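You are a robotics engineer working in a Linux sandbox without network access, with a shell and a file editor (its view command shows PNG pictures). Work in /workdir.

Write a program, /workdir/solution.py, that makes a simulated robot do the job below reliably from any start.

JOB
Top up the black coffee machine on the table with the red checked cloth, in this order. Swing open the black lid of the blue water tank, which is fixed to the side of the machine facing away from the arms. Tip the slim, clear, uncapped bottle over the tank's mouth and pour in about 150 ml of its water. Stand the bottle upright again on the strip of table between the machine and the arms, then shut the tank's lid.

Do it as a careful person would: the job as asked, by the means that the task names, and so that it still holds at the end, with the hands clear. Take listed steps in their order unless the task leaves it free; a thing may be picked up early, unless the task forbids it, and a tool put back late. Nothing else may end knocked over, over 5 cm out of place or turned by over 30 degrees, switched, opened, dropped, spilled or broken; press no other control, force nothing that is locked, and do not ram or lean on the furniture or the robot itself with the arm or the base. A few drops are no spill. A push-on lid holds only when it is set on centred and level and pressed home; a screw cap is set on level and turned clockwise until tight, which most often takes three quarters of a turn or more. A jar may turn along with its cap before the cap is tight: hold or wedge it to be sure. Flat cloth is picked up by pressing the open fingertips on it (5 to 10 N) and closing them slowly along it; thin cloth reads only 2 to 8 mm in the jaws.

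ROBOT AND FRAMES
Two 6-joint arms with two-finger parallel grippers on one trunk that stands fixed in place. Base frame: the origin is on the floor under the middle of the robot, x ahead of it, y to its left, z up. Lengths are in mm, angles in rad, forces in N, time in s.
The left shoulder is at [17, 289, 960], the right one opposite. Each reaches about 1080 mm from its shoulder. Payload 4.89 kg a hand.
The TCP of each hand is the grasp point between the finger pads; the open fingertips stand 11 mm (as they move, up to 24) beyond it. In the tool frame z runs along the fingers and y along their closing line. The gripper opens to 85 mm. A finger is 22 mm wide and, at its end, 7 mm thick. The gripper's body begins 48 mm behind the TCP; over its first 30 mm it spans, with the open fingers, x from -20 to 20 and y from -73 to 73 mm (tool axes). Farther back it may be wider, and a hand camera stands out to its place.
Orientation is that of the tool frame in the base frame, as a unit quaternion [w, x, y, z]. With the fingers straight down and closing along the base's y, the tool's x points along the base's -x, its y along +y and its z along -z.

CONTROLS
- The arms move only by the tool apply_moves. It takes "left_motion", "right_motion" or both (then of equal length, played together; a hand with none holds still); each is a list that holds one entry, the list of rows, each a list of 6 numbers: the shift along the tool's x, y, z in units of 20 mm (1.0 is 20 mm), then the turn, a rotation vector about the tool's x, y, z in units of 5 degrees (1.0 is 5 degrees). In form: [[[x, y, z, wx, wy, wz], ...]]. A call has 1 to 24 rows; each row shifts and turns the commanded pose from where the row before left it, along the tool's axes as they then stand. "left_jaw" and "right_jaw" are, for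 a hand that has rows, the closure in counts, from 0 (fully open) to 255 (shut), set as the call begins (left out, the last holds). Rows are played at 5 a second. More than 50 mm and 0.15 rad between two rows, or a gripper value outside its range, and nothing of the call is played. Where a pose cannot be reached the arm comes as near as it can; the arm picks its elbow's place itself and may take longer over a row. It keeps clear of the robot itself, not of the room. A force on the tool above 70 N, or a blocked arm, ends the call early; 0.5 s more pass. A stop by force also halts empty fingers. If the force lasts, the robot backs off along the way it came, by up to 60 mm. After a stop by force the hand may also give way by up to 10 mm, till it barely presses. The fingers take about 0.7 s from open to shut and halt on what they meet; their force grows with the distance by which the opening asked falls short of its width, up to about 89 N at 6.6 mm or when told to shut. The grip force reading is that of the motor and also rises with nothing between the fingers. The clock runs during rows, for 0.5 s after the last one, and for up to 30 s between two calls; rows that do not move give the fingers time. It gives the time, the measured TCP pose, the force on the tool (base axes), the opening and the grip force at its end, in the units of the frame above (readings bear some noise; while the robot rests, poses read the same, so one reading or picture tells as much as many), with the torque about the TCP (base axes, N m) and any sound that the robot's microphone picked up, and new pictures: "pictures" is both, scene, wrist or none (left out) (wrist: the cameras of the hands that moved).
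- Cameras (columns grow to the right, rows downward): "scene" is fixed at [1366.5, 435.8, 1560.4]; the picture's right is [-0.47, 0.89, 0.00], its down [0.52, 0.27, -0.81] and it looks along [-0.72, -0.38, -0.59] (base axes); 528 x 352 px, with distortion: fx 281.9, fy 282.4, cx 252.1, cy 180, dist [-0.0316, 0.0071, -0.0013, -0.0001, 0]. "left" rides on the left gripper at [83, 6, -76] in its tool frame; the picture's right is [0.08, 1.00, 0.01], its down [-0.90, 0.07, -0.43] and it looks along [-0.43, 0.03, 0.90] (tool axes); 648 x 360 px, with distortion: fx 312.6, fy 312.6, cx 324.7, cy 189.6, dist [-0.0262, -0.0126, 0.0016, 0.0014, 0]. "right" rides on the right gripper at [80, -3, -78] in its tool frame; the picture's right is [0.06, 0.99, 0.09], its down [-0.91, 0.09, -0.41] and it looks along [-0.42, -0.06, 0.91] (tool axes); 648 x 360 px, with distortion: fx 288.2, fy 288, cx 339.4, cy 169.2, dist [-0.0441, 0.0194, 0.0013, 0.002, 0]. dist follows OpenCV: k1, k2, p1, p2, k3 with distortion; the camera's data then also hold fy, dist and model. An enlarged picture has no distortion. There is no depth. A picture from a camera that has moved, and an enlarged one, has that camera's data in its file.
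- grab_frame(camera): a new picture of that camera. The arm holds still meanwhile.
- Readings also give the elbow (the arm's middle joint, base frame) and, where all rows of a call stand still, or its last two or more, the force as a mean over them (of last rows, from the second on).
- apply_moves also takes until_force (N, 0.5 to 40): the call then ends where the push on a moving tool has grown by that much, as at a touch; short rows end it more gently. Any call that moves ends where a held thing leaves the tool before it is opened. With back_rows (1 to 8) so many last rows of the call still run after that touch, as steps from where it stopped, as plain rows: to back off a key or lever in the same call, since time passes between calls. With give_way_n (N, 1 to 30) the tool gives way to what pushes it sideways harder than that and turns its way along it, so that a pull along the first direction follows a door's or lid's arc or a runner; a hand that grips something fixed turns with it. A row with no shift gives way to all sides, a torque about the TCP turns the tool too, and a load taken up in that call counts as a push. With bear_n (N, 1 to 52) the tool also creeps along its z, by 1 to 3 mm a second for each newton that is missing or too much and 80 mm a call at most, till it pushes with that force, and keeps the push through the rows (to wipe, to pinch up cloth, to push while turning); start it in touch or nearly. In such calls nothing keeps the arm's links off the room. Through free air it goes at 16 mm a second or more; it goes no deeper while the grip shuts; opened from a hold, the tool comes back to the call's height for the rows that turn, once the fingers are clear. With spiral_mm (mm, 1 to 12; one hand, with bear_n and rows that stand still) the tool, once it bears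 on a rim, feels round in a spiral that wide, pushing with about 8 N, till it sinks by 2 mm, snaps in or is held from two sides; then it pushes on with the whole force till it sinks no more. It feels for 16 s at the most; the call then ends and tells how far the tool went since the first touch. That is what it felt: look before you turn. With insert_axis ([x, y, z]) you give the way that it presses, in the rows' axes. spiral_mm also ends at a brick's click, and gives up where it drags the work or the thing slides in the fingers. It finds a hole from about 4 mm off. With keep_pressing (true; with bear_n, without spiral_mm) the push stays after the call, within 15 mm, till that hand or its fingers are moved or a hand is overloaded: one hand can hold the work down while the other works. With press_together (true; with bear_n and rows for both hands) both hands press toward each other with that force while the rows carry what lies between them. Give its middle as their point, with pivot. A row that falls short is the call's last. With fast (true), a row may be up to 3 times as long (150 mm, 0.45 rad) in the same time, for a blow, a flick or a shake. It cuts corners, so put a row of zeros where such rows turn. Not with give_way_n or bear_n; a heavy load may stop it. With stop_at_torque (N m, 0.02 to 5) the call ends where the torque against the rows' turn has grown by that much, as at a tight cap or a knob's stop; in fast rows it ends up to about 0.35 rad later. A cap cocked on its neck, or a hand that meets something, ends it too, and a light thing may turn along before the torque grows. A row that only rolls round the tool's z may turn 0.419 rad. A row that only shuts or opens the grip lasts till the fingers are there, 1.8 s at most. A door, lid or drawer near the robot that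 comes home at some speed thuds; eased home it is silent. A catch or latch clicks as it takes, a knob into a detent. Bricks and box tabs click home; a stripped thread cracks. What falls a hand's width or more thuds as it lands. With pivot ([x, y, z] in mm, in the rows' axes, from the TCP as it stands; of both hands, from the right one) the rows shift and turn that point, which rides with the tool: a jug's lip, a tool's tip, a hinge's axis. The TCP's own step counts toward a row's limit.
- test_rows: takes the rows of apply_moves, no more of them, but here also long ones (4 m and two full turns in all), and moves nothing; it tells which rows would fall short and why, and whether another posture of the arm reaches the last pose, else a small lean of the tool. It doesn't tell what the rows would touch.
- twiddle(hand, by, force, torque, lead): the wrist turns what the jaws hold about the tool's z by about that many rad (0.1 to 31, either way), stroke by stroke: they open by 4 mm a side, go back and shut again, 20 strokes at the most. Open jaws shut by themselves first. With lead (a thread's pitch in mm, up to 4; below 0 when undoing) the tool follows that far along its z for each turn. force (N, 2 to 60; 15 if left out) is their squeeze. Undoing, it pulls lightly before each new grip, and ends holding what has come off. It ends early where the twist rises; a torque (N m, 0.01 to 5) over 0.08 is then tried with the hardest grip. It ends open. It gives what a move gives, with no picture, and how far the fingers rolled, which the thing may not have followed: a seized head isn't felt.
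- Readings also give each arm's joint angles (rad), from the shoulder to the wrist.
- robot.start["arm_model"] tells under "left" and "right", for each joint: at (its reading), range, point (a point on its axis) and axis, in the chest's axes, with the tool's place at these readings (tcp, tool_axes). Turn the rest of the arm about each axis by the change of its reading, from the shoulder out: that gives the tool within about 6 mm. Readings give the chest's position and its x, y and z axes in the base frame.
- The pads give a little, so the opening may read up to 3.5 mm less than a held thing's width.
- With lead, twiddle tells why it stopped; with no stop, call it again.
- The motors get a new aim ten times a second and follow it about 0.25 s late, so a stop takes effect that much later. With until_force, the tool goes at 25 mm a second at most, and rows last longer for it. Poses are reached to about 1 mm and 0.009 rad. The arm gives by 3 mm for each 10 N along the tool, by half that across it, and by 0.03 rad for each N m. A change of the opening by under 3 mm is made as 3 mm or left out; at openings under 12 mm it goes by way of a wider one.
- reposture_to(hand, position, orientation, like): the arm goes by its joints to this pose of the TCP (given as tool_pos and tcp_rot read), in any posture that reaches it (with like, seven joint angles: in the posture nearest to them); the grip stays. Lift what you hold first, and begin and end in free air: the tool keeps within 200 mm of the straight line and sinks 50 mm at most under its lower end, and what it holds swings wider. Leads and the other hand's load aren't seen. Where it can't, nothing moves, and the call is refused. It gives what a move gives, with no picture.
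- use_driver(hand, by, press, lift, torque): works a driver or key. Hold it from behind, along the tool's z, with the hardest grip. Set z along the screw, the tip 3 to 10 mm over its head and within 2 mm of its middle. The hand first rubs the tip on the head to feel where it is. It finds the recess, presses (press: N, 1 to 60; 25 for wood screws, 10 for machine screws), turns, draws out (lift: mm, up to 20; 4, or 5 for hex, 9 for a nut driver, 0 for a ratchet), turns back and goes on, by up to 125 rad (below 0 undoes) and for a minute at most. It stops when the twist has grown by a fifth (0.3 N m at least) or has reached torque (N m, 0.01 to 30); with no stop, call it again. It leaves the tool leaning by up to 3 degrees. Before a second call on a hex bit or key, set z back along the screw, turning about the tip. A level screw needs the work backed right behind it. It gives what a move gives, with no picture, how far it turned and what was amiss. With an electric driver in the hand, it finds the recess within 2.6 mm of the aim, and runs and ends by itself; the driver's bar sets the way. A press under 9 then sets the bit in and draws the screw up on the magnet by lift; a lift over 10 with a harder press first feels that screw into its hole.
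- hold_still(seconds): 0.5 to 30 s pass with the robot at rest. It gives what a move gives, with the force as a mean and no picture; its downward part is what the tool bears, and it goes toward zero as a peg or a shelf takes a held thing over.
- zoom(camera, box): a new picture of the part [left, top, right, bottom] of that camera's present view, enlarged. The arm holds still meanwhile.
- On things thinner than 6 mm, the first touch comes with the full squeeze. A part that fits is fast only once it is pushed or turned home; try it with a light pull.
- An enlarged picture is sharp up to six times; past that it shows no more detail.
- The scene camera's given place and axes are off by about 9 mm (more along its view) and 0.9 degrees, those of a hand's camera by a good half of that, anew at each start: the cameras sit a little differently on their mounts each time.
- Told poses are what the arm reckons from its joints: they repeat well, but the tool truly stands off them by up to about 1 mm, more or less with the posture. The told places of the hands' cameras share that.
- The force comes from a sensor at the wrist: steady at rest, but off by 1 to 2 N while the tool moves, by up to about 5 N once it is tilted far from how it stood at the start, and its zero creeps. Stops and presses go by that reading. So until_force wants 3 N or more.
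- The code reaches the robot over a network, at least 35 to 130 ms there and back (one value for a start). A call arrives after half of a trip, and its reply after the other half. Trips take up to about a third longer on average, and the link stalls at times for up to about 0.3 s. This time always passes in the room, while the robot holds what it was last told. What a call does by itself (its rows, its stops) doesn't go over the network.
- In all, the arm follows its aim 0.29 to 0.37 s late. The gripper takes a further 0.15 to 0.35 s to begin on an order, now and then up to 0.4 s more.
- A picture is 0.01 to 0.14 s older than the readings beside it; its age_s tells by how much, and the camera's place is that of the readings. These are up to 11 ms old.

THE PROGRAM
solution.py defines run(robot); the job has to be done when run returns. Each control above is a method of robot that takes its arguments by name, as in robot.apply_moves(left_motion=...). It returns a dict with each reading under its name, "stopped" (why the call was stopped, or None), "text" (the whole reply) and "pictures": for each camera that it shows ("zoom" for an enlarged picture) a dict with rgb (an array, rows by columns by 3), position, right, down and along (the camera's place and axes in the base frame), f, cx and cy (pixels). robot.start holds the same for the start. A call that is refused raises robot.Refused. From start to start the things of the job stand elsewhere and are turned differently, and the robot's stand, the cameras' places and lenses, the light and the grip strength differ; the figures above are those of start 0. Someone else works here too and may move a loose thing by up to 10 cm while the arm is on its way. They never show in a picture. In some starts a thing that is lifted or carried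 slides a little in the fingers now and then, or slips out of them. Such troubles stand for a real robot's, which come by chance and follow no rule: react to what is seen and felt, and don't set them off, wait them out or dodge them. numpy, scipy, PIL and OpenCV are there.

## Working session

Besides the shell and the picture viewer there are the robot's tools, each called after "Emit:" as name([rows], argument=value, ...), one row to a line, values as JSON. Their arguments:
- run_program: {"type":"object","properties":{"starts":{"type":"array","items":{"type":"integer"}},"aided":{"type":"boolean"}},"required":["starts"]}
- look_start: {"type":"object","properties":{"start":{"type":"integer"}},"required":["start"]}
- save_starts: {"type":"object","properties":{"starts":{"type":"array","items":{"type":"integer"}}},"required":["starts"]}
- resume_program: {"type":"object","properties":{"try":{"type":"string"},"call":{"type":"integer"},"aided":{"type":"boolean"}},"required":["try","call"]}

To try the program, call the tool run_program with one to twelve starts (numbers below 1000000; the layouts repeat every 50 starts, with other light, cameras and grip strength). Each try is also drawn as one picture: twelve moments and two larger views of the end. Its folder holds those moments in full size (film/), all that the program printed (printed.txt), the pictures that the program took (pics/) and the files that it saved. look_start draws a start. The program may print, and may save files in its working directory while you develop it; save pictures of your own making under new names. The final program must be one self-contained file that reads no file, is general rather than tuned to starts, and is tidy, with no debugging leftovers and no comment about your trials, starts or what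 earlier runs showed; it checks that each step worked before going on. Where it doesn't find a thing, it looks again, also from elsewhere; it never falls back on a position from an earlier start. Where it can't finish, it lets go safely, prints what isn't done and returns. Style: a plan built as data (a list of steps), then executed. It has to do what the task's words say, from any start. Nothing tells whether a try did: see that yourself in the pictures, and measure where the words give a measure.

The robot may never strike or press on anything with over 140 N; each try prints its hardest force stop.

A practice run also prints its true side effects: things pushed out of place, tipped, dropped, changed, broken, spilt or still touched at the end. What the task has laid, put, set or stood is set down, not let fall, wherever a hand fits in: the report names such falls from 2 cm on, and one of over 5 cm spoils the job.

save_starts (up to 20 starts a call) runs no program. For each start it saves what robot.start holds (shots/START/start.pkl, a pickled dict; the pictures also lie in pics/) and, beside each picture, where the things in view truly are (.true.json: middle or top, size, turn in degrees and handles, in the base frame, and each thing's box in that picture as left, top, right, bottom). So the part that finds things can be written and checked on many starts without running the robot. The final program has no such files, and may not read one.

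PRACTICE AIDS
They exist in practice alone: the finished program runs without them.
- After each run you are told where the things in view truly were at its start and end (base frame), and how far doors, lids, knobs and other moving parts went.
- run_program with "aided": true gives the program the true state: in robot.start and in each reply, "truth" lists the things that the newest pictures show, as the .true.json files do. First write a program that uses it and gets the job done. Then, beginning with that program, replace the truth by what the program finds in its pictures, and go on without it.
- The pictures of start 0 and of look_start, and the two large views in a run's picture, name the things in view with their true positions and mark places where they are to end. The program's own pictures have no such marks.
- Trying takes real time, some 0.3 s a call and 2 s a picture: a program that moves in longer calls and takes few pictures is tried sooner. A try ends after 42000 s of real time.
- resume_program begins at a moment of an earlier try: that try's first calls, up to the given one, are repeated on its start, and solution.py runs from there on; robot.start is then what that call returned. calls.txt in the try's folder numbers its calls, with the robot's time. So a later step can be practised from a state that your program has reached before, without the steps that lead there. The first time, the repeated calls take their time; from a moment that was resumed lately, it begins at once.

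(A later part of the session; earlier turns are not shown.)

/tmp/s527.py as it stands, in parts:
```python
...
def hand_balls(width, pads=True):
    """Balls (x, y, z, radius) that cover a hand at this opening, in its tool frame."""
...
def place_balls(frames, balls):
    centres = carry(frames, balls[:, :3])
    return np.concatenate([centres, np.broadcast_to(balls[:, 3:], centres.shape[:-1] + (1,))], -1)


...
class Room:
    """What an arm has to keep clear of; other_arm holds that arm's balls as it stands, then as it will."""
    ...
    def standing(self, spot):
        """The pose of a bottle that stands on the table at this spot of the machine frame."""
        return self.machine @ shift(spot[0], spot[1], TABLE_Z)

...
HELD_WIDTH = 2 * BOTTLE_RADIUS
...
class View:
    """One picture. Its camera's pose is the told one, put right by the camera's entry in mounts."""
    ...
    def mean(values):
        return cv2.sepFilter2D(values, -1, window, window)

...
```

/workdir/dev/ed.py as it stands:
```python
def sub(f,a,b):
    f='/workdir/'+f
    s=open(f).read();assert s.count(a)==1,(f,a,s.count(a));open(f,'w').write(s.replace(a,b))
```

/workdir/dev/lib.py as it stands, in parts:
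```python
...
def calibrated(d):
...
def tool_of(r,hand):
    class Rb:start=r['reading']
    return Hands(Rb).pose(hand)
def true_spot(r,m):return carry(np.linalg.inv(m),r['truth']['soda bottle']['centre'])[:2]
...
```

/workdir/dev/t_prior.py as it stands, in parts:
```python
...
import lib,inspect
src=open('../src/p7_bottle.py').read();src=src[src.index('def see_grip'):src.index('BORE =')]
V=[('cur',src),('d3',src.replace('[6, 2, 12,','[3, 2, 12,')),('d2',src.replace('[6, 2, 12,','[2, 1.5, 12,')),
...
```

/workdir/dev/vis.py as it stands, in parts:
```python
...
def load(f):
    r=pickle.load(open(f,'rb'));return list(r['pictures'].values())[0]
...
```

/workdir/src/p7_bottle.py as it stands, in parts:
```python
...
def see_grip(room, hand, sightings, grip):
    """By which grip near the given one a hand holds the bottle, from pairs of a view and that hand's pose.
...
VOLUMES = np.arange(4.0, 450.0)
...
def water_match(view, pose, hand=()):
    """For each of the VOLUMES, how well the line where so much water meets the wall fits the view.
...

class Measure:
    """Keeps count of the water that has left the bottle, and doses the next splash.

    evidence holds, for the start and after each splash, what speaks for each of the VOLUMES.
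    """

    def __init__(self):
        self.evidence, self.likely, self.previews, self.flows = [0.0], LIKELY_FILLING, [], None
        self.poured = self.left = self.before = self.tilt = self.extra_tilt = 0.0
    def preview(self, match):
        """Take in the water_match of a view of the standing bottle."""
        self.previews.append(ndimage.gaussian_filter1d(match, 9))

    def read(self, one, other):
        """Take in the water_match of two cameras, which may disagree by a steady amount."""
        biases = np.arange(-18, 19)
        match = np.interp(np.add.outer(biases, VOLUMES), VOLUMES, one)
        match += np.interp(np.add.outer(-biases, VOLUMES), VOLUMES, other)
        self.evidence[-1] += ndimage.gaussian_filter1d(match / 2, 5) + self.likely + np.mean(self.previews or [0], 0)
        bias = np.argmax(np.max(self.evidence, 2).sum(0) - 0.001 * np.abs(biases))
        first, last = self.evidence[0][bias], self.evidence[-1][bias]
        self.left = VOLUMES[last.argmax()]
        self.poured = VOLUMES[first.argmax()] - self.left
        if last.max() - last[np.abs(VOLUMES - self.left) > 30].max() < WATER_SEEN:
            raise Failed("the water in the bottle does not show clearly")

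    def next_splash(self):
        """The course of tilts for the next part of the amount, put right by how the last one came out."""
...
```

View /tmp/a3.png

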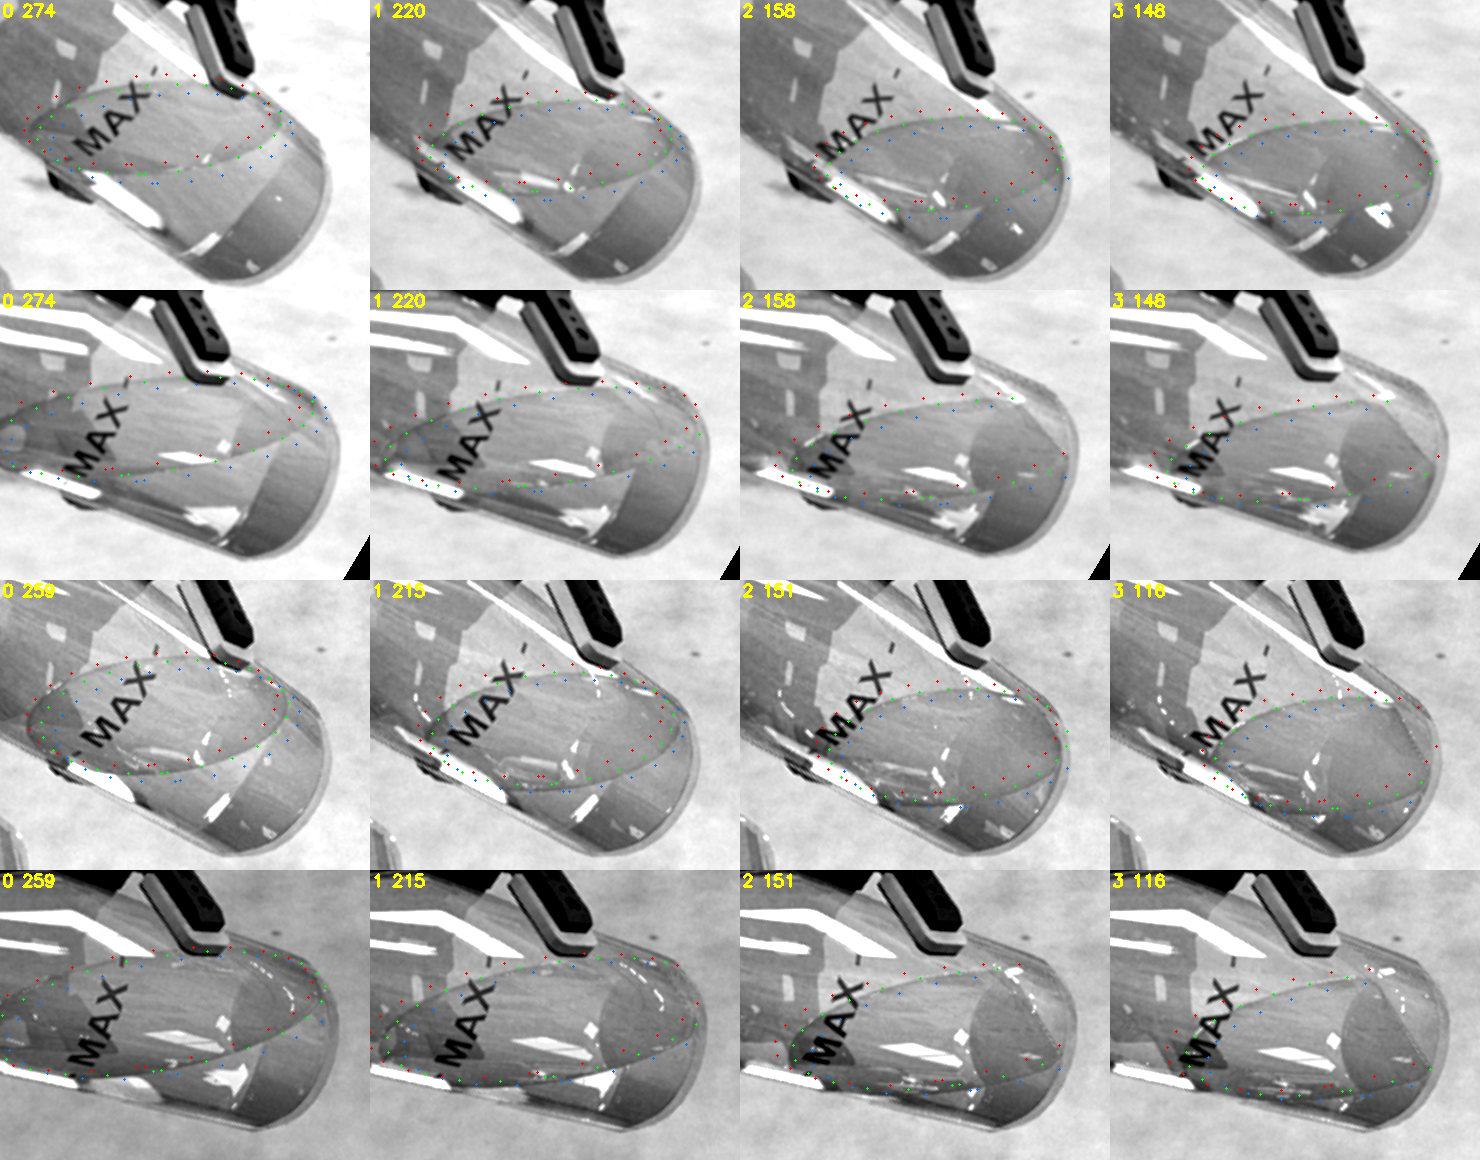

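```bash
cd /workdir/dev && export OMP_NUM_THREADS=1 OPENBLAS_NUM_THREADS=1 && ( (for s in 30 31 32 33 34; do python v_all.py 026 $s; done > /tmp/w1.txt 2>&1) & (for s in 35 36 37 38 39; do python v_all.py 026 $s; done > /tmp/w2.txt 2>&1); wait); cat > t_sig.py <<'EOF'
import glob,numpy as np
from scipy.ndimage import gaussian_filter1d as gf
V=np.arange(4.,450);C={f.split('_')[1][:-4]:np.load(f) for f in sorted(glob.glob('/tmp/curves_*.npy'))}
for sig in 3,5,8,11,14,18,24:
    D=[];E=[];T=[]
    for s,c in C.items():
        mid=V[gf(c.mean(1),12).argmax(1)];w=np.where(abs(V-mid[:,None,None])<45,gf(c,sig),-9);p=V[w.argmax(2)]
        d=p[0]-p[-1];D.append(d[0]-d[1]);E+=list(np.diff(p[:,0]-p[:,1]));q=V[w.mean(1).argmax(1)];T.append(q[0]-q[-1])
    print(sig,'total: mean %.1f sd %.1f max %.0f'%(np.mean(D),np.std(D),np.abs(D).max()),'step sd %.1f'%np.std(E),'joint sd %.1f'%np.std(T))
    if sig==14:print(dict(zip(C,map(int,T))))
EOF
python t_sig.py
```

```text
3 total: mean 8.9 sd 15.9 max 42 step sd 9.0 joint sd 13.6
5 total: mean 8.3 sd 15.0 max 37 step sd 8.5 joint sd 13.4
8 total: mean 6.6 sd 13.3 max 30 step sd 8.2 joint sd 12.5
11 total: mean 5.9 sd 11.9 max 29 step sd 7.9 joint sd 11.7
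14 total: mean 5.6 sd 11.4 max 28 step sd 7.8 joint sd 10.7
{'30': 160, '31': 149, '32': 157, '33': 163, '34': 156, '35': 153, '36': 163, '37': 113, '38': 155, '39': 148, '701': 157, '702': 157, '707': 148, '710': 158, '713': 150, '716': 170, '719': 158, '723': 166, '725': 150, '731': 159, '735': 153, '738': 150}
18 total: mean 5.2 sd 12.1 max 29 step sd 8.0 joint sd 9.0
24 total: mean 5.5 sd 12.9 max 30 step sd 8.4 joint sd 7.5
```

```bash
cd /workdir && grep "^37" /tmp/w2.txt; python - <<'EOF'
import sys;sys.path.insert(0,'/workdir/dev')
from ed import sub
B='src/p7_bottle.py'
sub(B,'''        self.left = VOLUMES[last.argmax()]
        self.poured = VOLUMES[first.argmax()] - self.left
''','''        self.left = likeliest_volume(last)
        self.poured = likeliest_volume(first) - self.left
''')
sub(B,'''class Measure:''','''def likeliest_volume(evidence):
    """The middle of the evidence's highest peak, which may be split between the line's near and far half."""
    near = np.abs(VOLUMES - VOLUMES[evidence.argmax()]) < 25
    return VOLUMES[near][ndimage.gaussian_filter1d(evidence, 11)[near].argmax()]


class Measure:''')
EOF
cd dev; export OMP_NUM_THREADS=1 OPENBLAS_NUM_THREADS=1; cat > t_meas.py <<'EOF'
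"""Replays Measure on recorded aided runs (with previews) and on re-measured curves, old and new peak pick."""
from lib import *
import lib,os
def data(d):
    f=f'/tmp/meas_{d}.pk'
    if not os.path.exists(f):
        R,m,mo=calibrated(d);G=[r for r in R if r['tag']=='gauge'];pre=[];cur=[]
        for r in R:
            if r['tag']=='gauge':break
            if r['tag'] in('find_bottle','sees_bottle'):pre.append(water_match(View(r['camera'],r['picture'],mo),Room(m).standing(true_spot(r,m))))
        for k in range(0,len(G),6):
            rs=G[k:k+6];hand=rs[0]['hand'];S=[(View(r['camera'],r['picture'],mo),tool_of(r,hand)) for r in rs];me,g,PP=see_grip(Room(m),hand,S,rs[0]['grip'])
            cur.append(np.reshape([water_match(v,p,place_balls(t,hand_balls(HELD_WIDTH))) for (v,t),p in zip(S,PP)],(3,2,-1)).mean(0))
        pickle.dump((pre,cur),open(f,'wb'))
    return pickle.load(open(f,'rb'))
new=likeliest_volume
for d in sys.argv[1:]:
    pre,cur=data(d);out=[]
    for f in (lambda e:VOLUMES[e.argmax()]),new:
        lib.likeliest_volume=f;M=Measure();[M.preview(p) for p in pre];s=''
        for c in cur:
            try:M.read(*c)
            except Failed:s+='?'
            p=M.poured
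            if c is not cur[-1]:M.poured=min(M.poured,149);M.next_splash()
        out.append(s+'%d'%p)
    print(d[-3:],'>'.join(out),end='; ',flush=True)
EOF
(timeout 570 python t_meas.py $(cd ../runs; ls -d 025_start*) > /tmp/w1.txt 2>&1 & timeout 570 python t_meas.py $(cd ../runs; ls -d 035_start* 020_start30* 020_start31[13]) > /tmp/w3.txt 2>&1; wait); cat /tmp/w1.txt /tmp/w3.txt
```

```text
37 0 0.30 z74 p16 own 224(17) other 258(18)
37 1 0.31 z73 p15 own 146(10) other 189(18)
37 2 0.28 z77 p13 own  92( 5) other 127(12)
37 3 0.32 z78 p14 own  68( 4) other 117(12)
314 154>153; 328 150>147; 401 148>149; 405 156>158; 411 146>147; 413 143>143; 416 147>149; 420 150>154; 422 147>148; 423 153>156; 425 151>149; 426 148>150; 301 147>141; 303 153>156; 309 149>150; 311 162>159; 313 161>159; 101 152>155; 125 148>143; 201 154>151; 501 152>150; 519 149>151; 527 150>153; 601 153>155; 625 150>146; 
```

```bash
cd /workdir && cat src/p*.py > solution.py && rm -rf src_bak7 && cp -r src src_bak7 && awk 'length>120' solution.py; python - <<'EOF'
import ast,re,collections
s=open('solution.py').read();t=ast.parse(s);c=collections.Counter(re.findall(r'[A-Za-z_]\w*',s));names=set()
for n in ast.walk(t):
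    if isinstance(n,(ast.FunctionDef,ast.ClassDef)):names.add(n.name)
    elif isinstance(n,ast.Name) and isinstance(n.ctx,ast.Store):names.add(n.id)
    elif isinstance(n,ast.Attribute) and isinstance(n.ctx,ast.Store):names.add(n.attr)
    elif isinstance(n,ast.alias):names.add(n.asname or n.name)
print('unused',[n for n in names if c[n]<2]);print(re.findall(r'\bopen\(|truth|pickle|trial|debug',s));print(s[:1100])
EOF
cd dev; export OMP_NUM_THREADS=1 OPENBLAS_NUM_THREADS=1; python mock.py 14
```

```text
unused []
[]
"""Top up the coffee machine: open the tank, pour 150 ml, stand the bottle back, shut the tank.

Lengths are in mm, angles in rad, forces in N, volumes in ml.
Machine frame: the origin lies on the lid's hinge, x runs along the hinge toward the machine's
back, y points from the machine toward the tank, z is up.
Bottle frame: the origin is the middle of its foot, z runs toward its mouth.
"""
import itertools
from dataclasses import dataclass, replace
from functools import partial

import cv2
import numpy as np
from scipy import ndimage, optimize
from scipy.sparse.csgraph import dijkstra
from scipy.spatial.transform import Rotation

DEG = np.pi / 180
Z = np.array([0.0, 0.0, 1.0])


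class Failed(Exception):
    """A step could not be done."""


# ---------------------------------------------------------------- geometry

def turn(axis, angle):
    """Pose(s) turned about the coordinate axis 0, 1 or 2."""
    angle = np.asarray(angle, float)
    pose = np.zeros(angle.shape + (4, 4))
    i, j = (axis + 1) % 3, (axis + 2) % 3
    pose[..., axis, axis] = pose[..., 3, 3] = 1
    pose[..., i, i
14 24s 941  | ok 
```

Emit:
run_program(starts=[40,41,42,43,44,45,46,47,48,49])

```text
start 40: the program ran to its end; ended at 762 s after 453 calls; force stops 0; side effects: none; picture: runs/041_start40/film.png
truly, at the start (base frame, mm): water tank lid middle [631.0, 233.0, 1064.0], turned to 5.7 degrees (shut 0.0, open 80.0); soda bottle middle [696.0, -161.0, 816.0], turned -12.0 degrees; coffee machine water tank middle [634.0, 229.0, 921.0], turned -52.0 degrees; coffee table top [832.0, -86.0, 718.0], turned -142.0 degrees; paper cup middle [648.0, 94.0, 1233.0], turned -179.0 degrees; paper cup middle [648.0, 94.0, 1198.0], turned -179.0 degrees; paper cup middle [648.0, 94.0, 1164.0], turned -179.0 degrees; paper cup middle [706.0, 145.0, 1233.0], turned -179.0 degrees; paper cup middle [648.0, 94.0, 1129.0], turned -179.0 degrees; paper cup middle [706.0, 145.0, 1198.0], turned -179.0 degrees; paper cup middle [706.0, 145.0, 1164.0], turned -179.0 degrees; capsule flap middle [598.0, 17.0, 1028.0], turned to -0.0 degrees (shut 0.0, open 85.0); paper cup middle [706.0, 145.0, 1129.0], turned -179.0 degrees; paper cup middle [712.0, 11.0, 1129.0], turned -179.0 degrees; small coffee button middle [695.0, -28.0, 1029.0], slid to -0.0 (shut 0.0, open 4.0); sugar sachet middle [776.0, 90.0, 1141.0], turned 34.0 degrees
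truly, at the end (base frame, mm): water tank lid middle [631.0, 233.0, 1059.0], turned to 0.0 degrees (shut 0.0, open 80.0); soda bottle middle [706.0, -187.0, 816.0], turned -76.0 degrees; coffee machine water tank middle [634.0, 229.0, 921.0], turned -52.0 degrees; coffee table top [832.0, -86.0, 718.0], turned -142.0 degrees
truly, parts that move: water tank lid turns from 0 (shut) to 80 (open) degrees: 5.7 at the start, 0 to 80 on the way, 0 at the end; capsule flap turns from 0 (shut) to 85 (open) degrees: -0 at the start, -0 to -0 on the way, -0 at the end; small coffee button slides from 0 (shut) to 4 (open) mm: -0 at the start, -0 to -0 on the way, -0 at the end; large coffee button slides from 0 (shut) to 4 (open) mm: -0 at the start, -0 to -0 on the way, -0 at the end; hot water button slides from 0 (shut) to 4 (open) mm: -0 at the start, -0 to -0 on the way, -0 at the end; coffee machine power switch turns from 0 (shut) to 90 (open) degrees: 90 at the start, 90 to 90 on the way, 90 at the end; used capsule drawer slides from 0 (shut) to 100 (open) mm: 0 at the start, 0 to 0 on the way, 0 at the end
Could not pour 150 ml into the tank: the bottle has no room to be tipped as it sits.
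Could not pour 150 ml into the tank: the bottle sits badly in the hand.
Could not pour 150 ml into the tank: the bottle has slid in the hand.
Could not pour 150 ml into the tank: the bottle sits badly in the hand.
Poured 154 ml.
The job is done.

start 41: the program ran to its end; ended at 409 s after 282 calls; force stops 0; side effects: none; picture: runs/041_start41/film.png
truly, at the start (base frame, mm): water tank lid middle [748.0, -41.0, 1078.0], turned to 12.9 degrees (shut 0.0, open 80.0); soda bottle middle [387.0, 218.0, 822.0], turned -144.0 degrees; coffee machine water tank middle [743.0, -41.0, 928.0], turned 177.0 degrees; coffee table top [376.0, 18.0, 725.0], turned 87.0 degrees; wooden stirrer middle [506.0, -60.0, 1158.0], turned -93.0 degrees; sugar sachet middle [505.0, -53.0, 1153.0], turned -90.0 degrees; sugar sachet middle [504.0, -64.0, 1141.0], turned -92.0 degrees; sugar sachet middle [505.0, -56.0, 1147.0], turned -94.0 degrees; wooden stirrer middle [518.0, -60.0, 1158.0], turned -93.0 degrees; sugar sachet middle [504.0, -60.0, 1135.0], turned -90.0 degrees; wooden stirrer middle [530.0, -61.0, 1158.0], turned -93.0 degrees; sugar sachet middle [505.0, -57.0, 1130.0], turned -90.0 degrees; sugar sachet middle [504.0, -65.0, 1124.0], turned -93.0 degrees; sugar sachet middle [504.0, -71.0, 1118.0], turned -93.0 degrees; paper cup middle [528.0, 44.0, 1136.0], turned 50.0 degrees; sugar sachet middle [544.0, -70.0, 1153.0], turned -97.0 degrees
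truly, at the end (base frame, mm): water tank lid middle [748.0, -41.0, 1065.0], turned to 0.0 degrees (shut 0.0, open 80.0); soda bottle middle [388.0, 208.0, 822.0], turned -134.0 degrees; coffee machine water tank middle [743.0, -41.0, 928.0], turned 177.0 degrees; coffee table top [376.0, 18.0, 725.0], turned 87.0 degrees
truly, parts that move: water tank lid turns from 0 (shut) to 80 (open) degrees: 12.9 at the start, 0 to 80 on the way, 0 at the end; small coffee button slides from 0 (shut) to 4 (open) mm: -0 at the start, -0 to -0 on the way, -0 at the end; capsule flap turns from 0 (shut) to 85 (open) degrees: -0 at the start, -0 to -0 on the way, -0 at the end; large coffee button slides from 0 (shut) to 4 (open) mm: -0 at the start, -0 to -0 on the way, -0 at the end; hot water button slides from 0 (shut) to 4 (open) mm: -0 at the start, -0 to -0 on the way, -0 at the end; coffee machine power switch turns from 0 (shut) to 90 (open) degrees: 90 at the start, 90 to 90 on the way, 90 at the end; used capsule drawer slides from 0 (shut) to 100 (open) mm: 0 at the start, 0 to 0 on the way, 0 at the end
Poured 153 ml.
The job is done.

start 42: the program ran to its end; ended at 421 s after 290 calls; force stops 0; side effects: none; picture: runs/041_start42/film.png
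truly, at the start (base frame, mm): water tank lid middle [708.0, 27.0, 1076.0], turned to 11.9 degrees (shut 0.0, open 80.0); soda bottle middle [352.0, 237.0, 820.0], turned 128.0 degrees; coffee machine water tank middle [703.0, 27.0, 926.0], turned 177.0 degrees; coffee table top [335.0, 84.0, 723.0], turned 87.0 degrees; paper cup middle [487.0, 111.0, 1134.0], turned 50.0 degrees; wooden stirrer middle [466.0, 7.0, 1156.0], turned -93.0 degrees; wooden stirrer middle [478.0, 6.0, 1156.0], turned -93.0 degrees; sugar sachet middle [465.0, 14.0, 1152.0], turned -90.0 degrees; sugar sachet middle [465.0, 11.0, 1146.0], turned -94.0 degrees; wooden stirrer middle [490.0, 6.0, 1156.0], turned -93.0 degrees; sugar sachet middle [464.0, 3.0, 1140.0], turned -91.0 degrees; wooden stirrer middle [502.0, 5.0, 1156.0], turned -93.0 degrees; sugar sachet middle [504.0, -3.0, 1152.0], turned -96.0 degrees; sugar sachet middle [464.0, 7.0, 1134.0], turned -89.0 degrees; sugar sachet middle [465.0, 9.0, 1128.0], turned -90.0 degrees; sugar sachet middle [464.0, 1.0, 1122.0], turned -92.0 degrees
truly, at the end (base frame, mm): water tank lid middle [708.0, 27.0, 1064.0], turned to 0.0 degrees (shut 0.0, open 80.0); soda bottle middle [341.0, 251.0, 820.0], turned 125.0 degrees; coffee machine water tank middle [703.0, 27.0, 926.0], turned 177.0 degrees; coffee table top [335.0, 84.0, 723.0], turned 87.0 degrees
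truly, parts that move: water tank lid turns from 0 (shut) to 80 (open) degrees: 11.9 at the start, 0 to 80 on the way, 0 at the end; small coffee button slides from 0 (shut) to 4 (open) mm: -0 at the start, -0 to -0 on the way, -0 at the end; capsule flap turns from 0 (shut) to 85 (open) degrees: -0 at the start, -0 to -0 on the way, -0 at the end; large coffee button slides from 0 (shut) to 4 (open) mm: -0 at the start, -0 to -0 on the way, -0 at the end; hot water button slides from 0 (shut) to 4 (open) mm: -0 at the start, -0 to -0 on the way, -0 at the end; coffee machine power switch turns from 0 (shut) to 90 (open) degrees: 90 at the start, 90 to 90 on the way, 90 at the end; used capsule drawer slides from 0 (shut) to 100 (open) mm: 0 at the start, 0 to 0 on the way, 0 at the end
Poured 154 ml.
The job is done.

start 43: the program ran to its end; ended at 420 s after 283 calls; force stops 0; side effects: none; picture: runs/041_start43/film.png
truly, at the start (base frame, mm): water tank lid middle [645.0, -80.0, 1068.0], turned to 8.1 degrees (shut 0.0, open 80.0); soda bottle middle [296.0, 118.0, 817.0], turned -36.0 degrees; coffee machine water tank middle [639.0, -80.0, 922.0], turned 179.0 degrees; coffee table top [270.0, -36.0, 719.0], turned 89.0 degrees; paper cup middle [526.0, -6.0, 1234.0], turned 52.0 degrees; wooden stirrer middle [404.0, -108.0, 1152.0], turned -91.0 degrees; wooden stirrer middle [416.0, -109.0, 1152.0], turned -91.0 degrees; sugar sachet middle [402.0, -101.0, 1148.0], turned -88.0 degrees; wooden stirrer middle [428.0, -109.0, 1152.0], turned -91.0 degrees; paper cup middle [526.0, -6.0, 1199.0], turned 52.0 degrees; paper cup middle [421.0, -4.0, 1130.0], turned 52.0 degrees; sugar sachet middle [402.0, -104.0, 1142.0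], turned -92.0 degrees; wooden stirrer middle [440.0, -109.0, 1152.0], turned -91.0 degrees; sugar sachet middle [402.0, -112.0, 1136.0], turned -89.0 degrees; sugar sachet middle [442.0, -117.0, 1148.0], turned -94.0 degrees; paper cup middle [529.0, -83.0, 1234.0], turned 52.0 degrees
truly, at the end (base frame, mm): water tank lid middle [645.0, -80.0, 1060.0], turned to 0.0 degrees (shut 0.0, open 80.0); soda bottle middle [276.0, 130.0, 817.0], turned -47.0 degrees; coffee machine water tank middle [639.0, -80.0, 922.0], turned 179.0 degrees; coffee table top [270.0, -36.0, 719.0], turned 89.0 degrees; sugar sachet middle [442.0, -117.0, 1148.0], turned -94.0 degrees; wooden stirrer middle [404.0, -108.0, 1152.0], turned -91.0 degrees; wooden stirrer middle [416.0, -109.0, 1152.0], turned -91.0 degrees
truly, parts that move: water tank lid turns from 0 (shut) to 80 (open) degrees: 8.1 at the start, 0 to 80 on the way, 0 at the end; capsule flap turns from 0 (shut) to 85 (open) degrees: -0 at the start, -0 to -0 on the way, -0 at the end; small coffee button slides from 0 (shut) to 4 (open) mm: -0 at the start, -0 to -0 on the way, -0 at the end; large coffee button slides from 0 (shut) to 4 (open) mm: -0 at the start, -0 to -0 on the way, -0 at the end; hot water button slides from 0 (shut) to 4 (open) mm: -0 at the start, -0 to -0 on the way, -0 at the end; used capsule drawer slides from 0 (shut) to 100 (open) mm: 0 at the start, 0 to 0 on the way, 0 at the end; coffee machine power switch turns from 0 (shut) to 90 (open) degrees: 90 at the start, 90 to 90 on the way, 90 at the end
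Poured 148 ml.
The job is done.

start 44: the program ran to its end; ended at 417 s after 286 calls; force stops 0; side effects: none; picture: runs/041_start44/film.png
truly, at the start (base frame, mm): water tank lid middle [698.0, 41.0, 1077.0], turned to 15.2 degrees (shut 0.0, open 80.0); soda bottle middle [302.0, 267.0, 819.0], turned -101.0 degrees; coffee machine water tank middle [693.0, 41.0, 924.0], turned 179.0 degrees; coffee table top [324.0, 85.0, 721.0], turned 89.0 degrees; wooden stirrer middle [457.0, 13.0, 1154.0], turned -91.0 degrees; wooden stirrer middle [469.0, 12.0, 1154.0], turned -91.0 degrees; sugar sachet middle [455.0, 20.0, 1150.0], turned -88.0 degrees; sugar sachet middle [455.0, 8.0, 1138.0], turned -89.0 degrees; sugar sachet middle [455.0, 17.0, 1144.0], turned -92.0 degrees; wooden stirrer middle [481.0, 12.0, 1154.0], turned -91.0 degrees; sugar sachet middle [455.0, 12.0, 1132.0], turned -87.0 degrees; sugar sachet middle [495.0, 4.0, 1150.0], turned -94.0 degrees; wooden stirrer middle [493.0, 12.0, 1154.0], turned -91.0 degrees; sugar sachet middle [455.0, 15.0, 1126.0], turned -88.0 degrees; sugar sachet middle [455.0, 7.0, 1120.0], turned -90.0 degrees; sugar sachet middle [455.0, 1.0, 1114.0], turned -91.0 degrees
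truly, at the end (base frame, mm): water tank lid middle [698.0, 41.0, 1062.0], turned to 0.0 degrees (shut 0.0, open 80.0); soda bottle middle [324.0, 278.0, 819.0], turned -95.0 degrees; coffee machine water tank middle [693.0, 41.0, 924.0], turned 179.0 degrees; coffee table top [324.0, 85.0, 721.0], turned 89.0 degrees
truly, parts that move: water tank lid turns from 0 (shut) to 80 (open) degrees: 15.2 at the start, 0 to 80 on the way, 0 at the end; small coffee button slides from 0 (shut) to 4 (open) mm: -0 at the start, -0 to -0 on the way, -0 at the end; capsule flap turns from 0 (shut) to 85 (open) degrees: -0 at the start, -0 to -0 on the way, -0 at the end; large coffee button slides from 0 (shut) to 4 (open) mm: -0 at the start, -0 to -0 on the way, -0 at the end; hot water button slides from 0 (shut) to 4 (open) mm: -0 at the start, -0 to -0 on the way, -0 at the end; used capsule drawer slides from 0 (shut) to 100 (open) mm: 0 at the start, 0 to 0 on the way, 0 at the end; coffee machine power switch turns from 0 (shut) to 90 (open) degrees: 90 at the start, 90 to 90 on the way, 90 at the end
Poured 154 ml.
The job is done.

start 45: the program ran to its end; ended at 412 s after 298 calls; force stops 0; side effects: none; picture: runs/041_start45/film.png
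truly, at the start (base frame, mm): water tank lid middle [696.0, -68.0, 1063.0], turned to -0.0 degrees (shut 0.0, open 80.0); soda bottle middle [319.0, 200.0, 820.0], turned 41.0 degrees; coffee machine water tank middle [691.0, -67.0, 925.0], turned 175.0 degrees; coffee table top [326.0, 5.0, 722.0], turned 85.0 degrees; wooden stirrer middle [454.0, -78.0, 1155.0], turned -95.0 degrees; paper cup middle [479.0, 25.0, 1133.0], turned 48.0 degrees; wooden stirrer middle [466.0, -79.0, 1155.0], turned -95.0 degrees; sugar sachet middle [452.0, -71.0, 1151.0], turned -92.0 degrees; sugar sachet middle [452.0, -73.0, 1145.0], turned -96.0 degrees; wooden stirrer middle [478.0, -80.0, 1155.0], turned -96.0 degrees; sugar sachet middle [451.0, -82.0, 1139.0], turned -94.0 degrees; paper cup middle [583.0, 15.0, 1237.0], turned 48.0 degrees; wooden stirrer middle [490.0, -81.0, 1155.0], turned -95.0 degrees; sugar sachet middle [452.0, -78.0, 1133.0], turned -92.0 degrees; sugar sachet middle [491.0, -89.0, 1151.0], turned -99.0 degrees; sugar sachet middle [452.0, -75.0, 1127.0], turned -92.0 degrees
truly, at the end (base frame, mm): water tank lid middle [696.0, -68.0, 1063.0], turned to -0.0 degrees (shut 0.0, open 80.0); soda bottle middle [342.0, 196.0, 820.0], turned 46.0 degrees; coffee machine water tank middle [691.0, -67.0, 925.0], turned 175.0 degrees; coffee table top [326.0, 5.0, 722.0], turned 85.0 degrees
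truly, parts that move: water tank lid turns from 0 (shut) to 80 (open) degrees: -0 at the start, -0 to 80 on the way, -0 at the end; small coffee button slides from 0 (shut) to 4 (open) mm: -0 at the start, -0 to -0 on the way, -0 at the end; capsule flap turns from 0 (shut) to 85 (open) degrees: -0 at the start, -0 to -0 on the way, -0 at the end; large coffee button slides from 0 (shut) to 4 (open) mm: -0 at the start, -0 to -0 on the way, -0 at the end; hot water button slides from 0 (shut) to 4 (open) mm: -0 at the start, -0 to -0 on the way, -0 at the end; coffee machine power switch turns from 0 (shut) to 90 (open) degrees: 90 at the start, 90 to 90 on the way, 90 at the end; used capsule drawer slides from 0 (shut) to 100 (open) mm: 0 at the start, 0 to 0 on the way, 0 at the end
Poured 151 ml.
The job is done.

start 46: the program ran to its end; ended at 456 s after 321 calls; force stops 0; side effects: none; picture: runs/041_start46/film.png
truly, at the start (base frame, mm): water tank lid middle [864.0, 137.0, 1076.0], turned to 14.9 degrees (shut 0.0, open 80.0); soda bottle middle [592.0, -242.0, 818.0], turned 165.0 degrees; coffee machine water tank middle [863.0, 132.0, 924.0], turned -93.0 degrees; coffee table top [810.0, -236.0, 721.0], turned 177.0 degrees; capsule flap middle [699.0, -6.0, 1030.0], turned to -0.0 degrees (shut 0.0, open 85.0); paper cup middle [782.0, -85.0, 1132.0], turned 140.0 degrees
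truly, at the end (base frame, mm): water tank lid middle [864.0, 137.0, 1061.0], turned to -0.0 degrees (shut 0.0, open 80.0); soda bottle middle [622.0, -231.0, 818.0], turned -180.0 degrees; coffee machine water tank middle [863.0, 132.0, 924.0], turned -93.0 degrees; coffee table top [810.0, -236.0, 721.0], turned 177.0 degrees
truly, parts that move: water tank lid turns from 0 (shut) to 80 (open) degrees: 14.9 at the start, -0 to 80 on the way, -0 at the end; capsule flap turns from 0 (shut) to 85 (open) degrees: -0 at the start, -0 to -0 on the way, -0 at the end; small coffee button slides from 0 (shut) to 4 (open) mm: -0 at the start, -0 to -0 on the way, -0 at the end; large coffee button slides from 0 (shut) to 4 (open) mm: -0 at the start, -0 to -0 on the way, -0 at the end; hot water button slides from 0 (shut) to 4 (open) mm: -0 at the start, -0 to -0 on the way, -0 at the end; coffee machine power switch turns from 0 (shut) to 90 (open) degrees: 90 at the start, 90 to 90 on the way, 90 at the end; used capsule drawer slides from 0 (shut) to 100 (open) mm: 0 at the start, 0 to 0 on the way, 0 at the end
Poured 149 ml.
The job is done.

start 47: the program ran to its end; ended at 422 s after 290 calls; force stops 0; side effects: none; picture: runs/041_start47/film.png
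truly, at the start (base frame, mm): water tank lid middle [727.0, -15.0, 1068.0], turned to 15.4 degrees (shut 0.0, open 80.0); soda bottle middle [396.0, 138.0, 809.0], turned -62.0 degrees; coffee machine water tank middle [722.0, -15.0, 915.0], turned 178.0 degrees; coffee table top [353.0, 33.0, 712.0], turned 88.0 degrees; paper cup middle [504.0, 63.0, 1123.0], turned 51.0 degrees; wooden stirrer middle [486.0, -41.0, 1144.0], turned -91.0 degrees; sugar sachet middle [485.0, -34.0, 1140.0], turned -88.0 degrees; wooden stirrer middle [498.0, -41.0, 1144.0], turned -91.0 degrees; sugar sachet middle [485.0, -37.0, 1134.0], turned -92.0 degrees; sugar sachet middle [484.0, -45.0, 1128.0], turned -90.0 degrees; paper cup middle [609.0, 60.0, 1226.0], turned 51.0 degrees; wooden stirrer middle [510.0, -42.0, 1144.0], turned -92.0 degrees; sugar sachet middle [484.0, -42.0, 1122.0], turned -88.0 degrees; paper cup middle [609.0, 60.0, 1192.0], turned 51.0 degrees; wooden stirrer middle [522.0, -42.0, 1144.0], turned -91.0 degrees; sugar sachet middle [524.0, -50.0, 1140.0], turned -95.0 degrees
truly, at the end (base frame, mm): water tank lid middle [728.0, -15.0, 1052.0], turned to 0.0 degrees (shut 0.0, open 80.0); soda bottle middle [354.0, 143.0, 809.0], turned -74.0 degrees; coffee machine water tank middle [722.0, -15.0, 915.0], turned 178.0 degrees; coffee table top [353.0, 33.0, 712.0], turned 88.0 degrees
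truly, parts that move: water tank lid turns from 0 (shut) to 80 (open) degrees: 15.4 at the start, 0 to 80 on the way, 0 at the end; small coffee button slides from 0 (shut) to 4 (open) mm: -0 at the start, -0 to -0 on the way, -0 at the end; capsule flap turns from 0 (shut) to 85 (open) degrees: -0 at the start, -0 to -0 on the way, -0 at the end; coffee machine power switch turns from 0 (shut) to 90 (open) degrees: 90 at the start, 90 to 90 on the way, 90 at the end; large coffee button slides from 0 (shut) to 4 (open) mm: -0 at the start, -0 to -0 on the way, -0 at the end; hot water button slides from 0 (shut) to 4 (open) mm: -0 at the start, -0 to -0 on the way, -0 at the end; used capsule drawer slides from 0 (shut) to 100 (open) mm: 0 at the start, 0 to 0 on the way, 0 at the end
Poured 151 ml.
The job is done.

start 48: the program ran to its end; ended at 425 s after 296 calls; force stops 0; side effects: none; picture: runs/041_start48/film.png
truly, at the start (base frame, mm): water tank lid middle [701.0, 12.0, 1064.0], turned to 7.7 degrees (shut 0.0, open 80.0); soda bottle middle [391.0, 215.0, 813.0], turned 139.0 degrees; coffee machine water tank middle [695.0, 13.0, 919.0], turned 178.0 degrees; coffee table top [327.0, 63.0, 716.0], turned 88.0 degrees; paper cup middle [478.0, 93.0, 1127.0], turned 51.0 degrees; wooden stirrer middle [459.0, -12.0, 1148.0], turned -92.0 degrees; wooden stirrer middle [471.0, -12.0, 1148.0], turned -92.0 degrees; sugar sachet middle [457.0, -5.0, 1144.0], turned -89.0 degrees; sugar sachet middle [457.0, -16.0, 1132.0], turned -90.0 degrees; sugar sachet middle [457.0, -8.0, 1138.0], turned -93.0 degrees; wooden stirrer middle [483.0, -13.0, 1148.0], turned -92.0 degrees; sugar sachet middle [457.0, -12.0, 1126.0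], turned -89.0 degrees; sugar sachet middle [497.0, -21.0, 1144.0], turned -95.0 degrees; wooden stirrer middle [495.0, -13.0, 1148.0], turned -92.0 degrees; paper cup middle [583.0, 89.0, 1230.0], turned 51.0 degrees; sugar sachet middle [457.0, -10.0, 1120.0], turned -89.0 degrees
truly, at the end (base frame, mm): water tank lid middle [700.0, 12.0, 1056.0], turned to 0.0 degrees (shut 0.0, open 80.0); soda bottle middle [325.0, 174.0, 813.0], turned 102.0 degrees; coffee machine water tank middle [695.0, 13.0, 919.0], turned 178.0 degrees; coffee table top [327.0, 63.0, 716.0], turned 88.0 degrees
truly, parts that move: water tank lid turns from 0 (shut) to 80 (open) degrees: 7.7 at the start, 0 to 80 on the way, 0 at the end; capsule flap turns from 0 (shut) to 85 (open) degrees: -0 at the start, -0 to -0 on the way, -0 at the end; small coffee button slides from 0 (shut) to 4 (open) mm: -0 at the start, -0 to -0 on the way, -0 at the end; large coffee button slides from 0 (shut) to 4 (open) mm: -0 at the start, -0 to -0 on the way, -0 at the end; hot water button slides from 0 (shut) to 4 (open) mm: -0 at the start, -0 to -0 on the way, -0 at the end; used capsule drawer slides from 0 (shut) to 100 (open) mm: 0 at the start, 0 to 0 on the way, 0 at the end; coffee machine power switch turns from 0 (shut) to 90 (open) degrees: 90 at the start, 90 to 90 on the way, 90 at the end
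Poured 167 ml.
The job is done.

start 49: the program ran to its end; ended at 458 s after 299 calls; force stops 0; side effects: none; picture: runs/041_start49/film.png
truly, at the start (base frame, mm): water tank lid middle [690.0, 199.0, 1056.0], turned to -0.0 degrees (shut 0.0, open 80.0); soda bottle middle [680.0, -252.0, 813.0], turned 66.0 degrees; coffee machine water tank middle [693.0, 195.0, 919.0], turned -58.0 degrees; coffee table top [860.0, -138.0, 716.0], turned -148.0 degrees; paper cup middle [694.0, 59.0, 1231.0], turned 175.0 degrees; paper cup middle [694.0, 59.0, 1196.0], turned 175.0 degrees; paper cup middle [694.0, 59.0, 1162.0], turned 175.0 degrees; capsule flap middle [637.0, -13.0, 1025.0], turned to -0.0 degrees (shut 0.0, open 85.0); paper cup middle [694.0, 59.0, 1127.0], turned 175.0 degrees; paper cup middle [756.0, 104.0, 1231.0], turned 175.0 degrees; paper cup middle [750.0, -30.0, 1127.0], turned 175.0 degrees; paper cup middle [756.0, 104.0, 1196.0], turned 175.0 degrees
truly, at the end (base frame, mm): water tank lid middle [690.0, 199.0, 1056.0], turned to -0.0 degrees (shut 0.0, open 80.0); soda bottle middle [699.0, -241.0, 813.0], turned 63.0 degrees; coffee machine water tank middle [693.0, 195.0, 919.0], turned -58.0 degrees; coffee table top [860.0, -138.0, 716.0], turned -148.0 degrees
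truly, parts that move: water tank lid turns from 0 (shut) to 80 (open) degrees: -0 at the start, -0 to 80 on the way, -0 at the end; capsule flap turns from 0 (shut) to 85 (open) degrees: -0 at the start, -0 to -0 on the way, -0 at the end; small coffee button slides from 0 (shut) to 4 (open) mm: -0 at the start, -0 to -0 on the way, -0 at the end; large coffee button slides from 0 (shut) to 4 (open) mm: -0 at the start, -0 to -0 on the way, -0 at the end; hot water button slides from 0 (shut) to 4 (open) mm: -0 at the start, -0 to -0 on the way, -0 at the end; coffee machine power switch turns from 0 (shut) to 90 (open) degrees: 90 at the start, 90 to 90 on the way, 90 at the end; used capsule drawer slides from 0 (shut) to 100 (open) mm: 0 at the start, 0 to 0 on the way, 0 at the end
Poured 153 ml.
The job is done.
```

```bash
cd /workdir && ls && ls runs | tail -30 && ls dev && cat src/p*.py | diff - solution.py && echo same && wc -l solution.py
```

```text
dev
pics
runs
shots
solution.py
src
src_bak1
src_bak2
src_bak3
src_bak4
src_bak5
src_bak6
src_bak7
start0
035_start519
035_start527
035_start601
035_start625
036_start519
037_start519
038_start527
039.txt
039_start701
039_start702
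039_start707
039_start710
039_start713
039_start716
039_start719
039_start723
039_start725
039_start731
039_start735
039_start738
041_start40
041_start41
041_start42
041_start43
041_start44
041_start45
041_start46
041_start47
041_start48
041_start49
aid.py
base.py
cable_views.pk
e1.py
e2.py
e3.py
e4.py
e5.py
e5h.py
e6.py
e7.py
e8.py
e9.py
ed.py
g2.py
j1.py
lib.py
mock.py
mont.py
plain.py
probe.py
probe_blk.py
probe_eval.py
probe_fit.py
probe_gen.py
probes.pk
rec.py
shim.py
show.py
study.py
study2.py
study3.py
study4.py
summ.py
summ2.py
t35.py
t_519.py
t_again.py
t_ax.py
t_bot.py
t_bot2.py
t_boxes.py
t_cable.py
t_cable2.py
t_cloth.py
t_clut.py
t_cue.py
t_cue2.py
t_cue3.py
t_env.py
t_fit.py
t_fit2.py
t_flow.py
t_gauge.py
t_grip.py
t_hold.py
t_knob.py
t_knob2.py
t_lid.py
t_meas.py
t_ov.py
t_park.py
t_perch.py
t_pour.py
t_prior.py
t_prior2.py
t_prof.py
t_relay.py
t_sb.py
t_self.py
t_sg.py
t_sig.py
t_slip.py
t_spot.py
t_stand.py
t_van.py
t_van2.py
t_van3.py
t_wat.py
t_watch.py
t_weight.py
t_wide.py
t_x.py
v_all.py
v_plain.py
v_stand.py
v_zoom.py
vis.py
w_data.py
w_eval.py
same
1598 solution.py
```

Emit:
save_starts(starts=[40,41,42,43,44,45,46,47,48,49])

```text
shots/40: start.pkl, pics/000_scene.true.json, pics/000_right.true.json, pics/000_left.true.json
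shots/41: start.pkl, pics/000_scene.true.json, pics/000_right.true.json, pics/000_left.true.json
shots/42: start.pkl, pics/000_scene.true.json, pics/000_right.true.json, pics/000_left.true.json
shots/43: start.pkl, pics/000_scene.true.json, pics/000_right.true.json, pics/000_left.true.json
shots/44: start.pkl, pics/000_scene.true.json, pics/000_right.true.json, pics/000_left.true.json
shots/45: start.pkl, pics/000_scene.true.json, pics/000_right.true.json, pics/000_left.true.json
shots/46: start.pkl, pics/000_scene.true.json, pics/000_right.true.json, pics/000_left.true.json
shots/47: start.pkl, pics/000_scene.true.json, pics/000_right.true.json, pics/000_left.true.json
shots/48: start.pkl, pics/000_scene.true.json, pics/000_right.true.json, pics/000_left.true.json
shots/49: start.pkl, pics/000_scene.true.json, pics/000_right.true.json, pics/000_left.true.json
```

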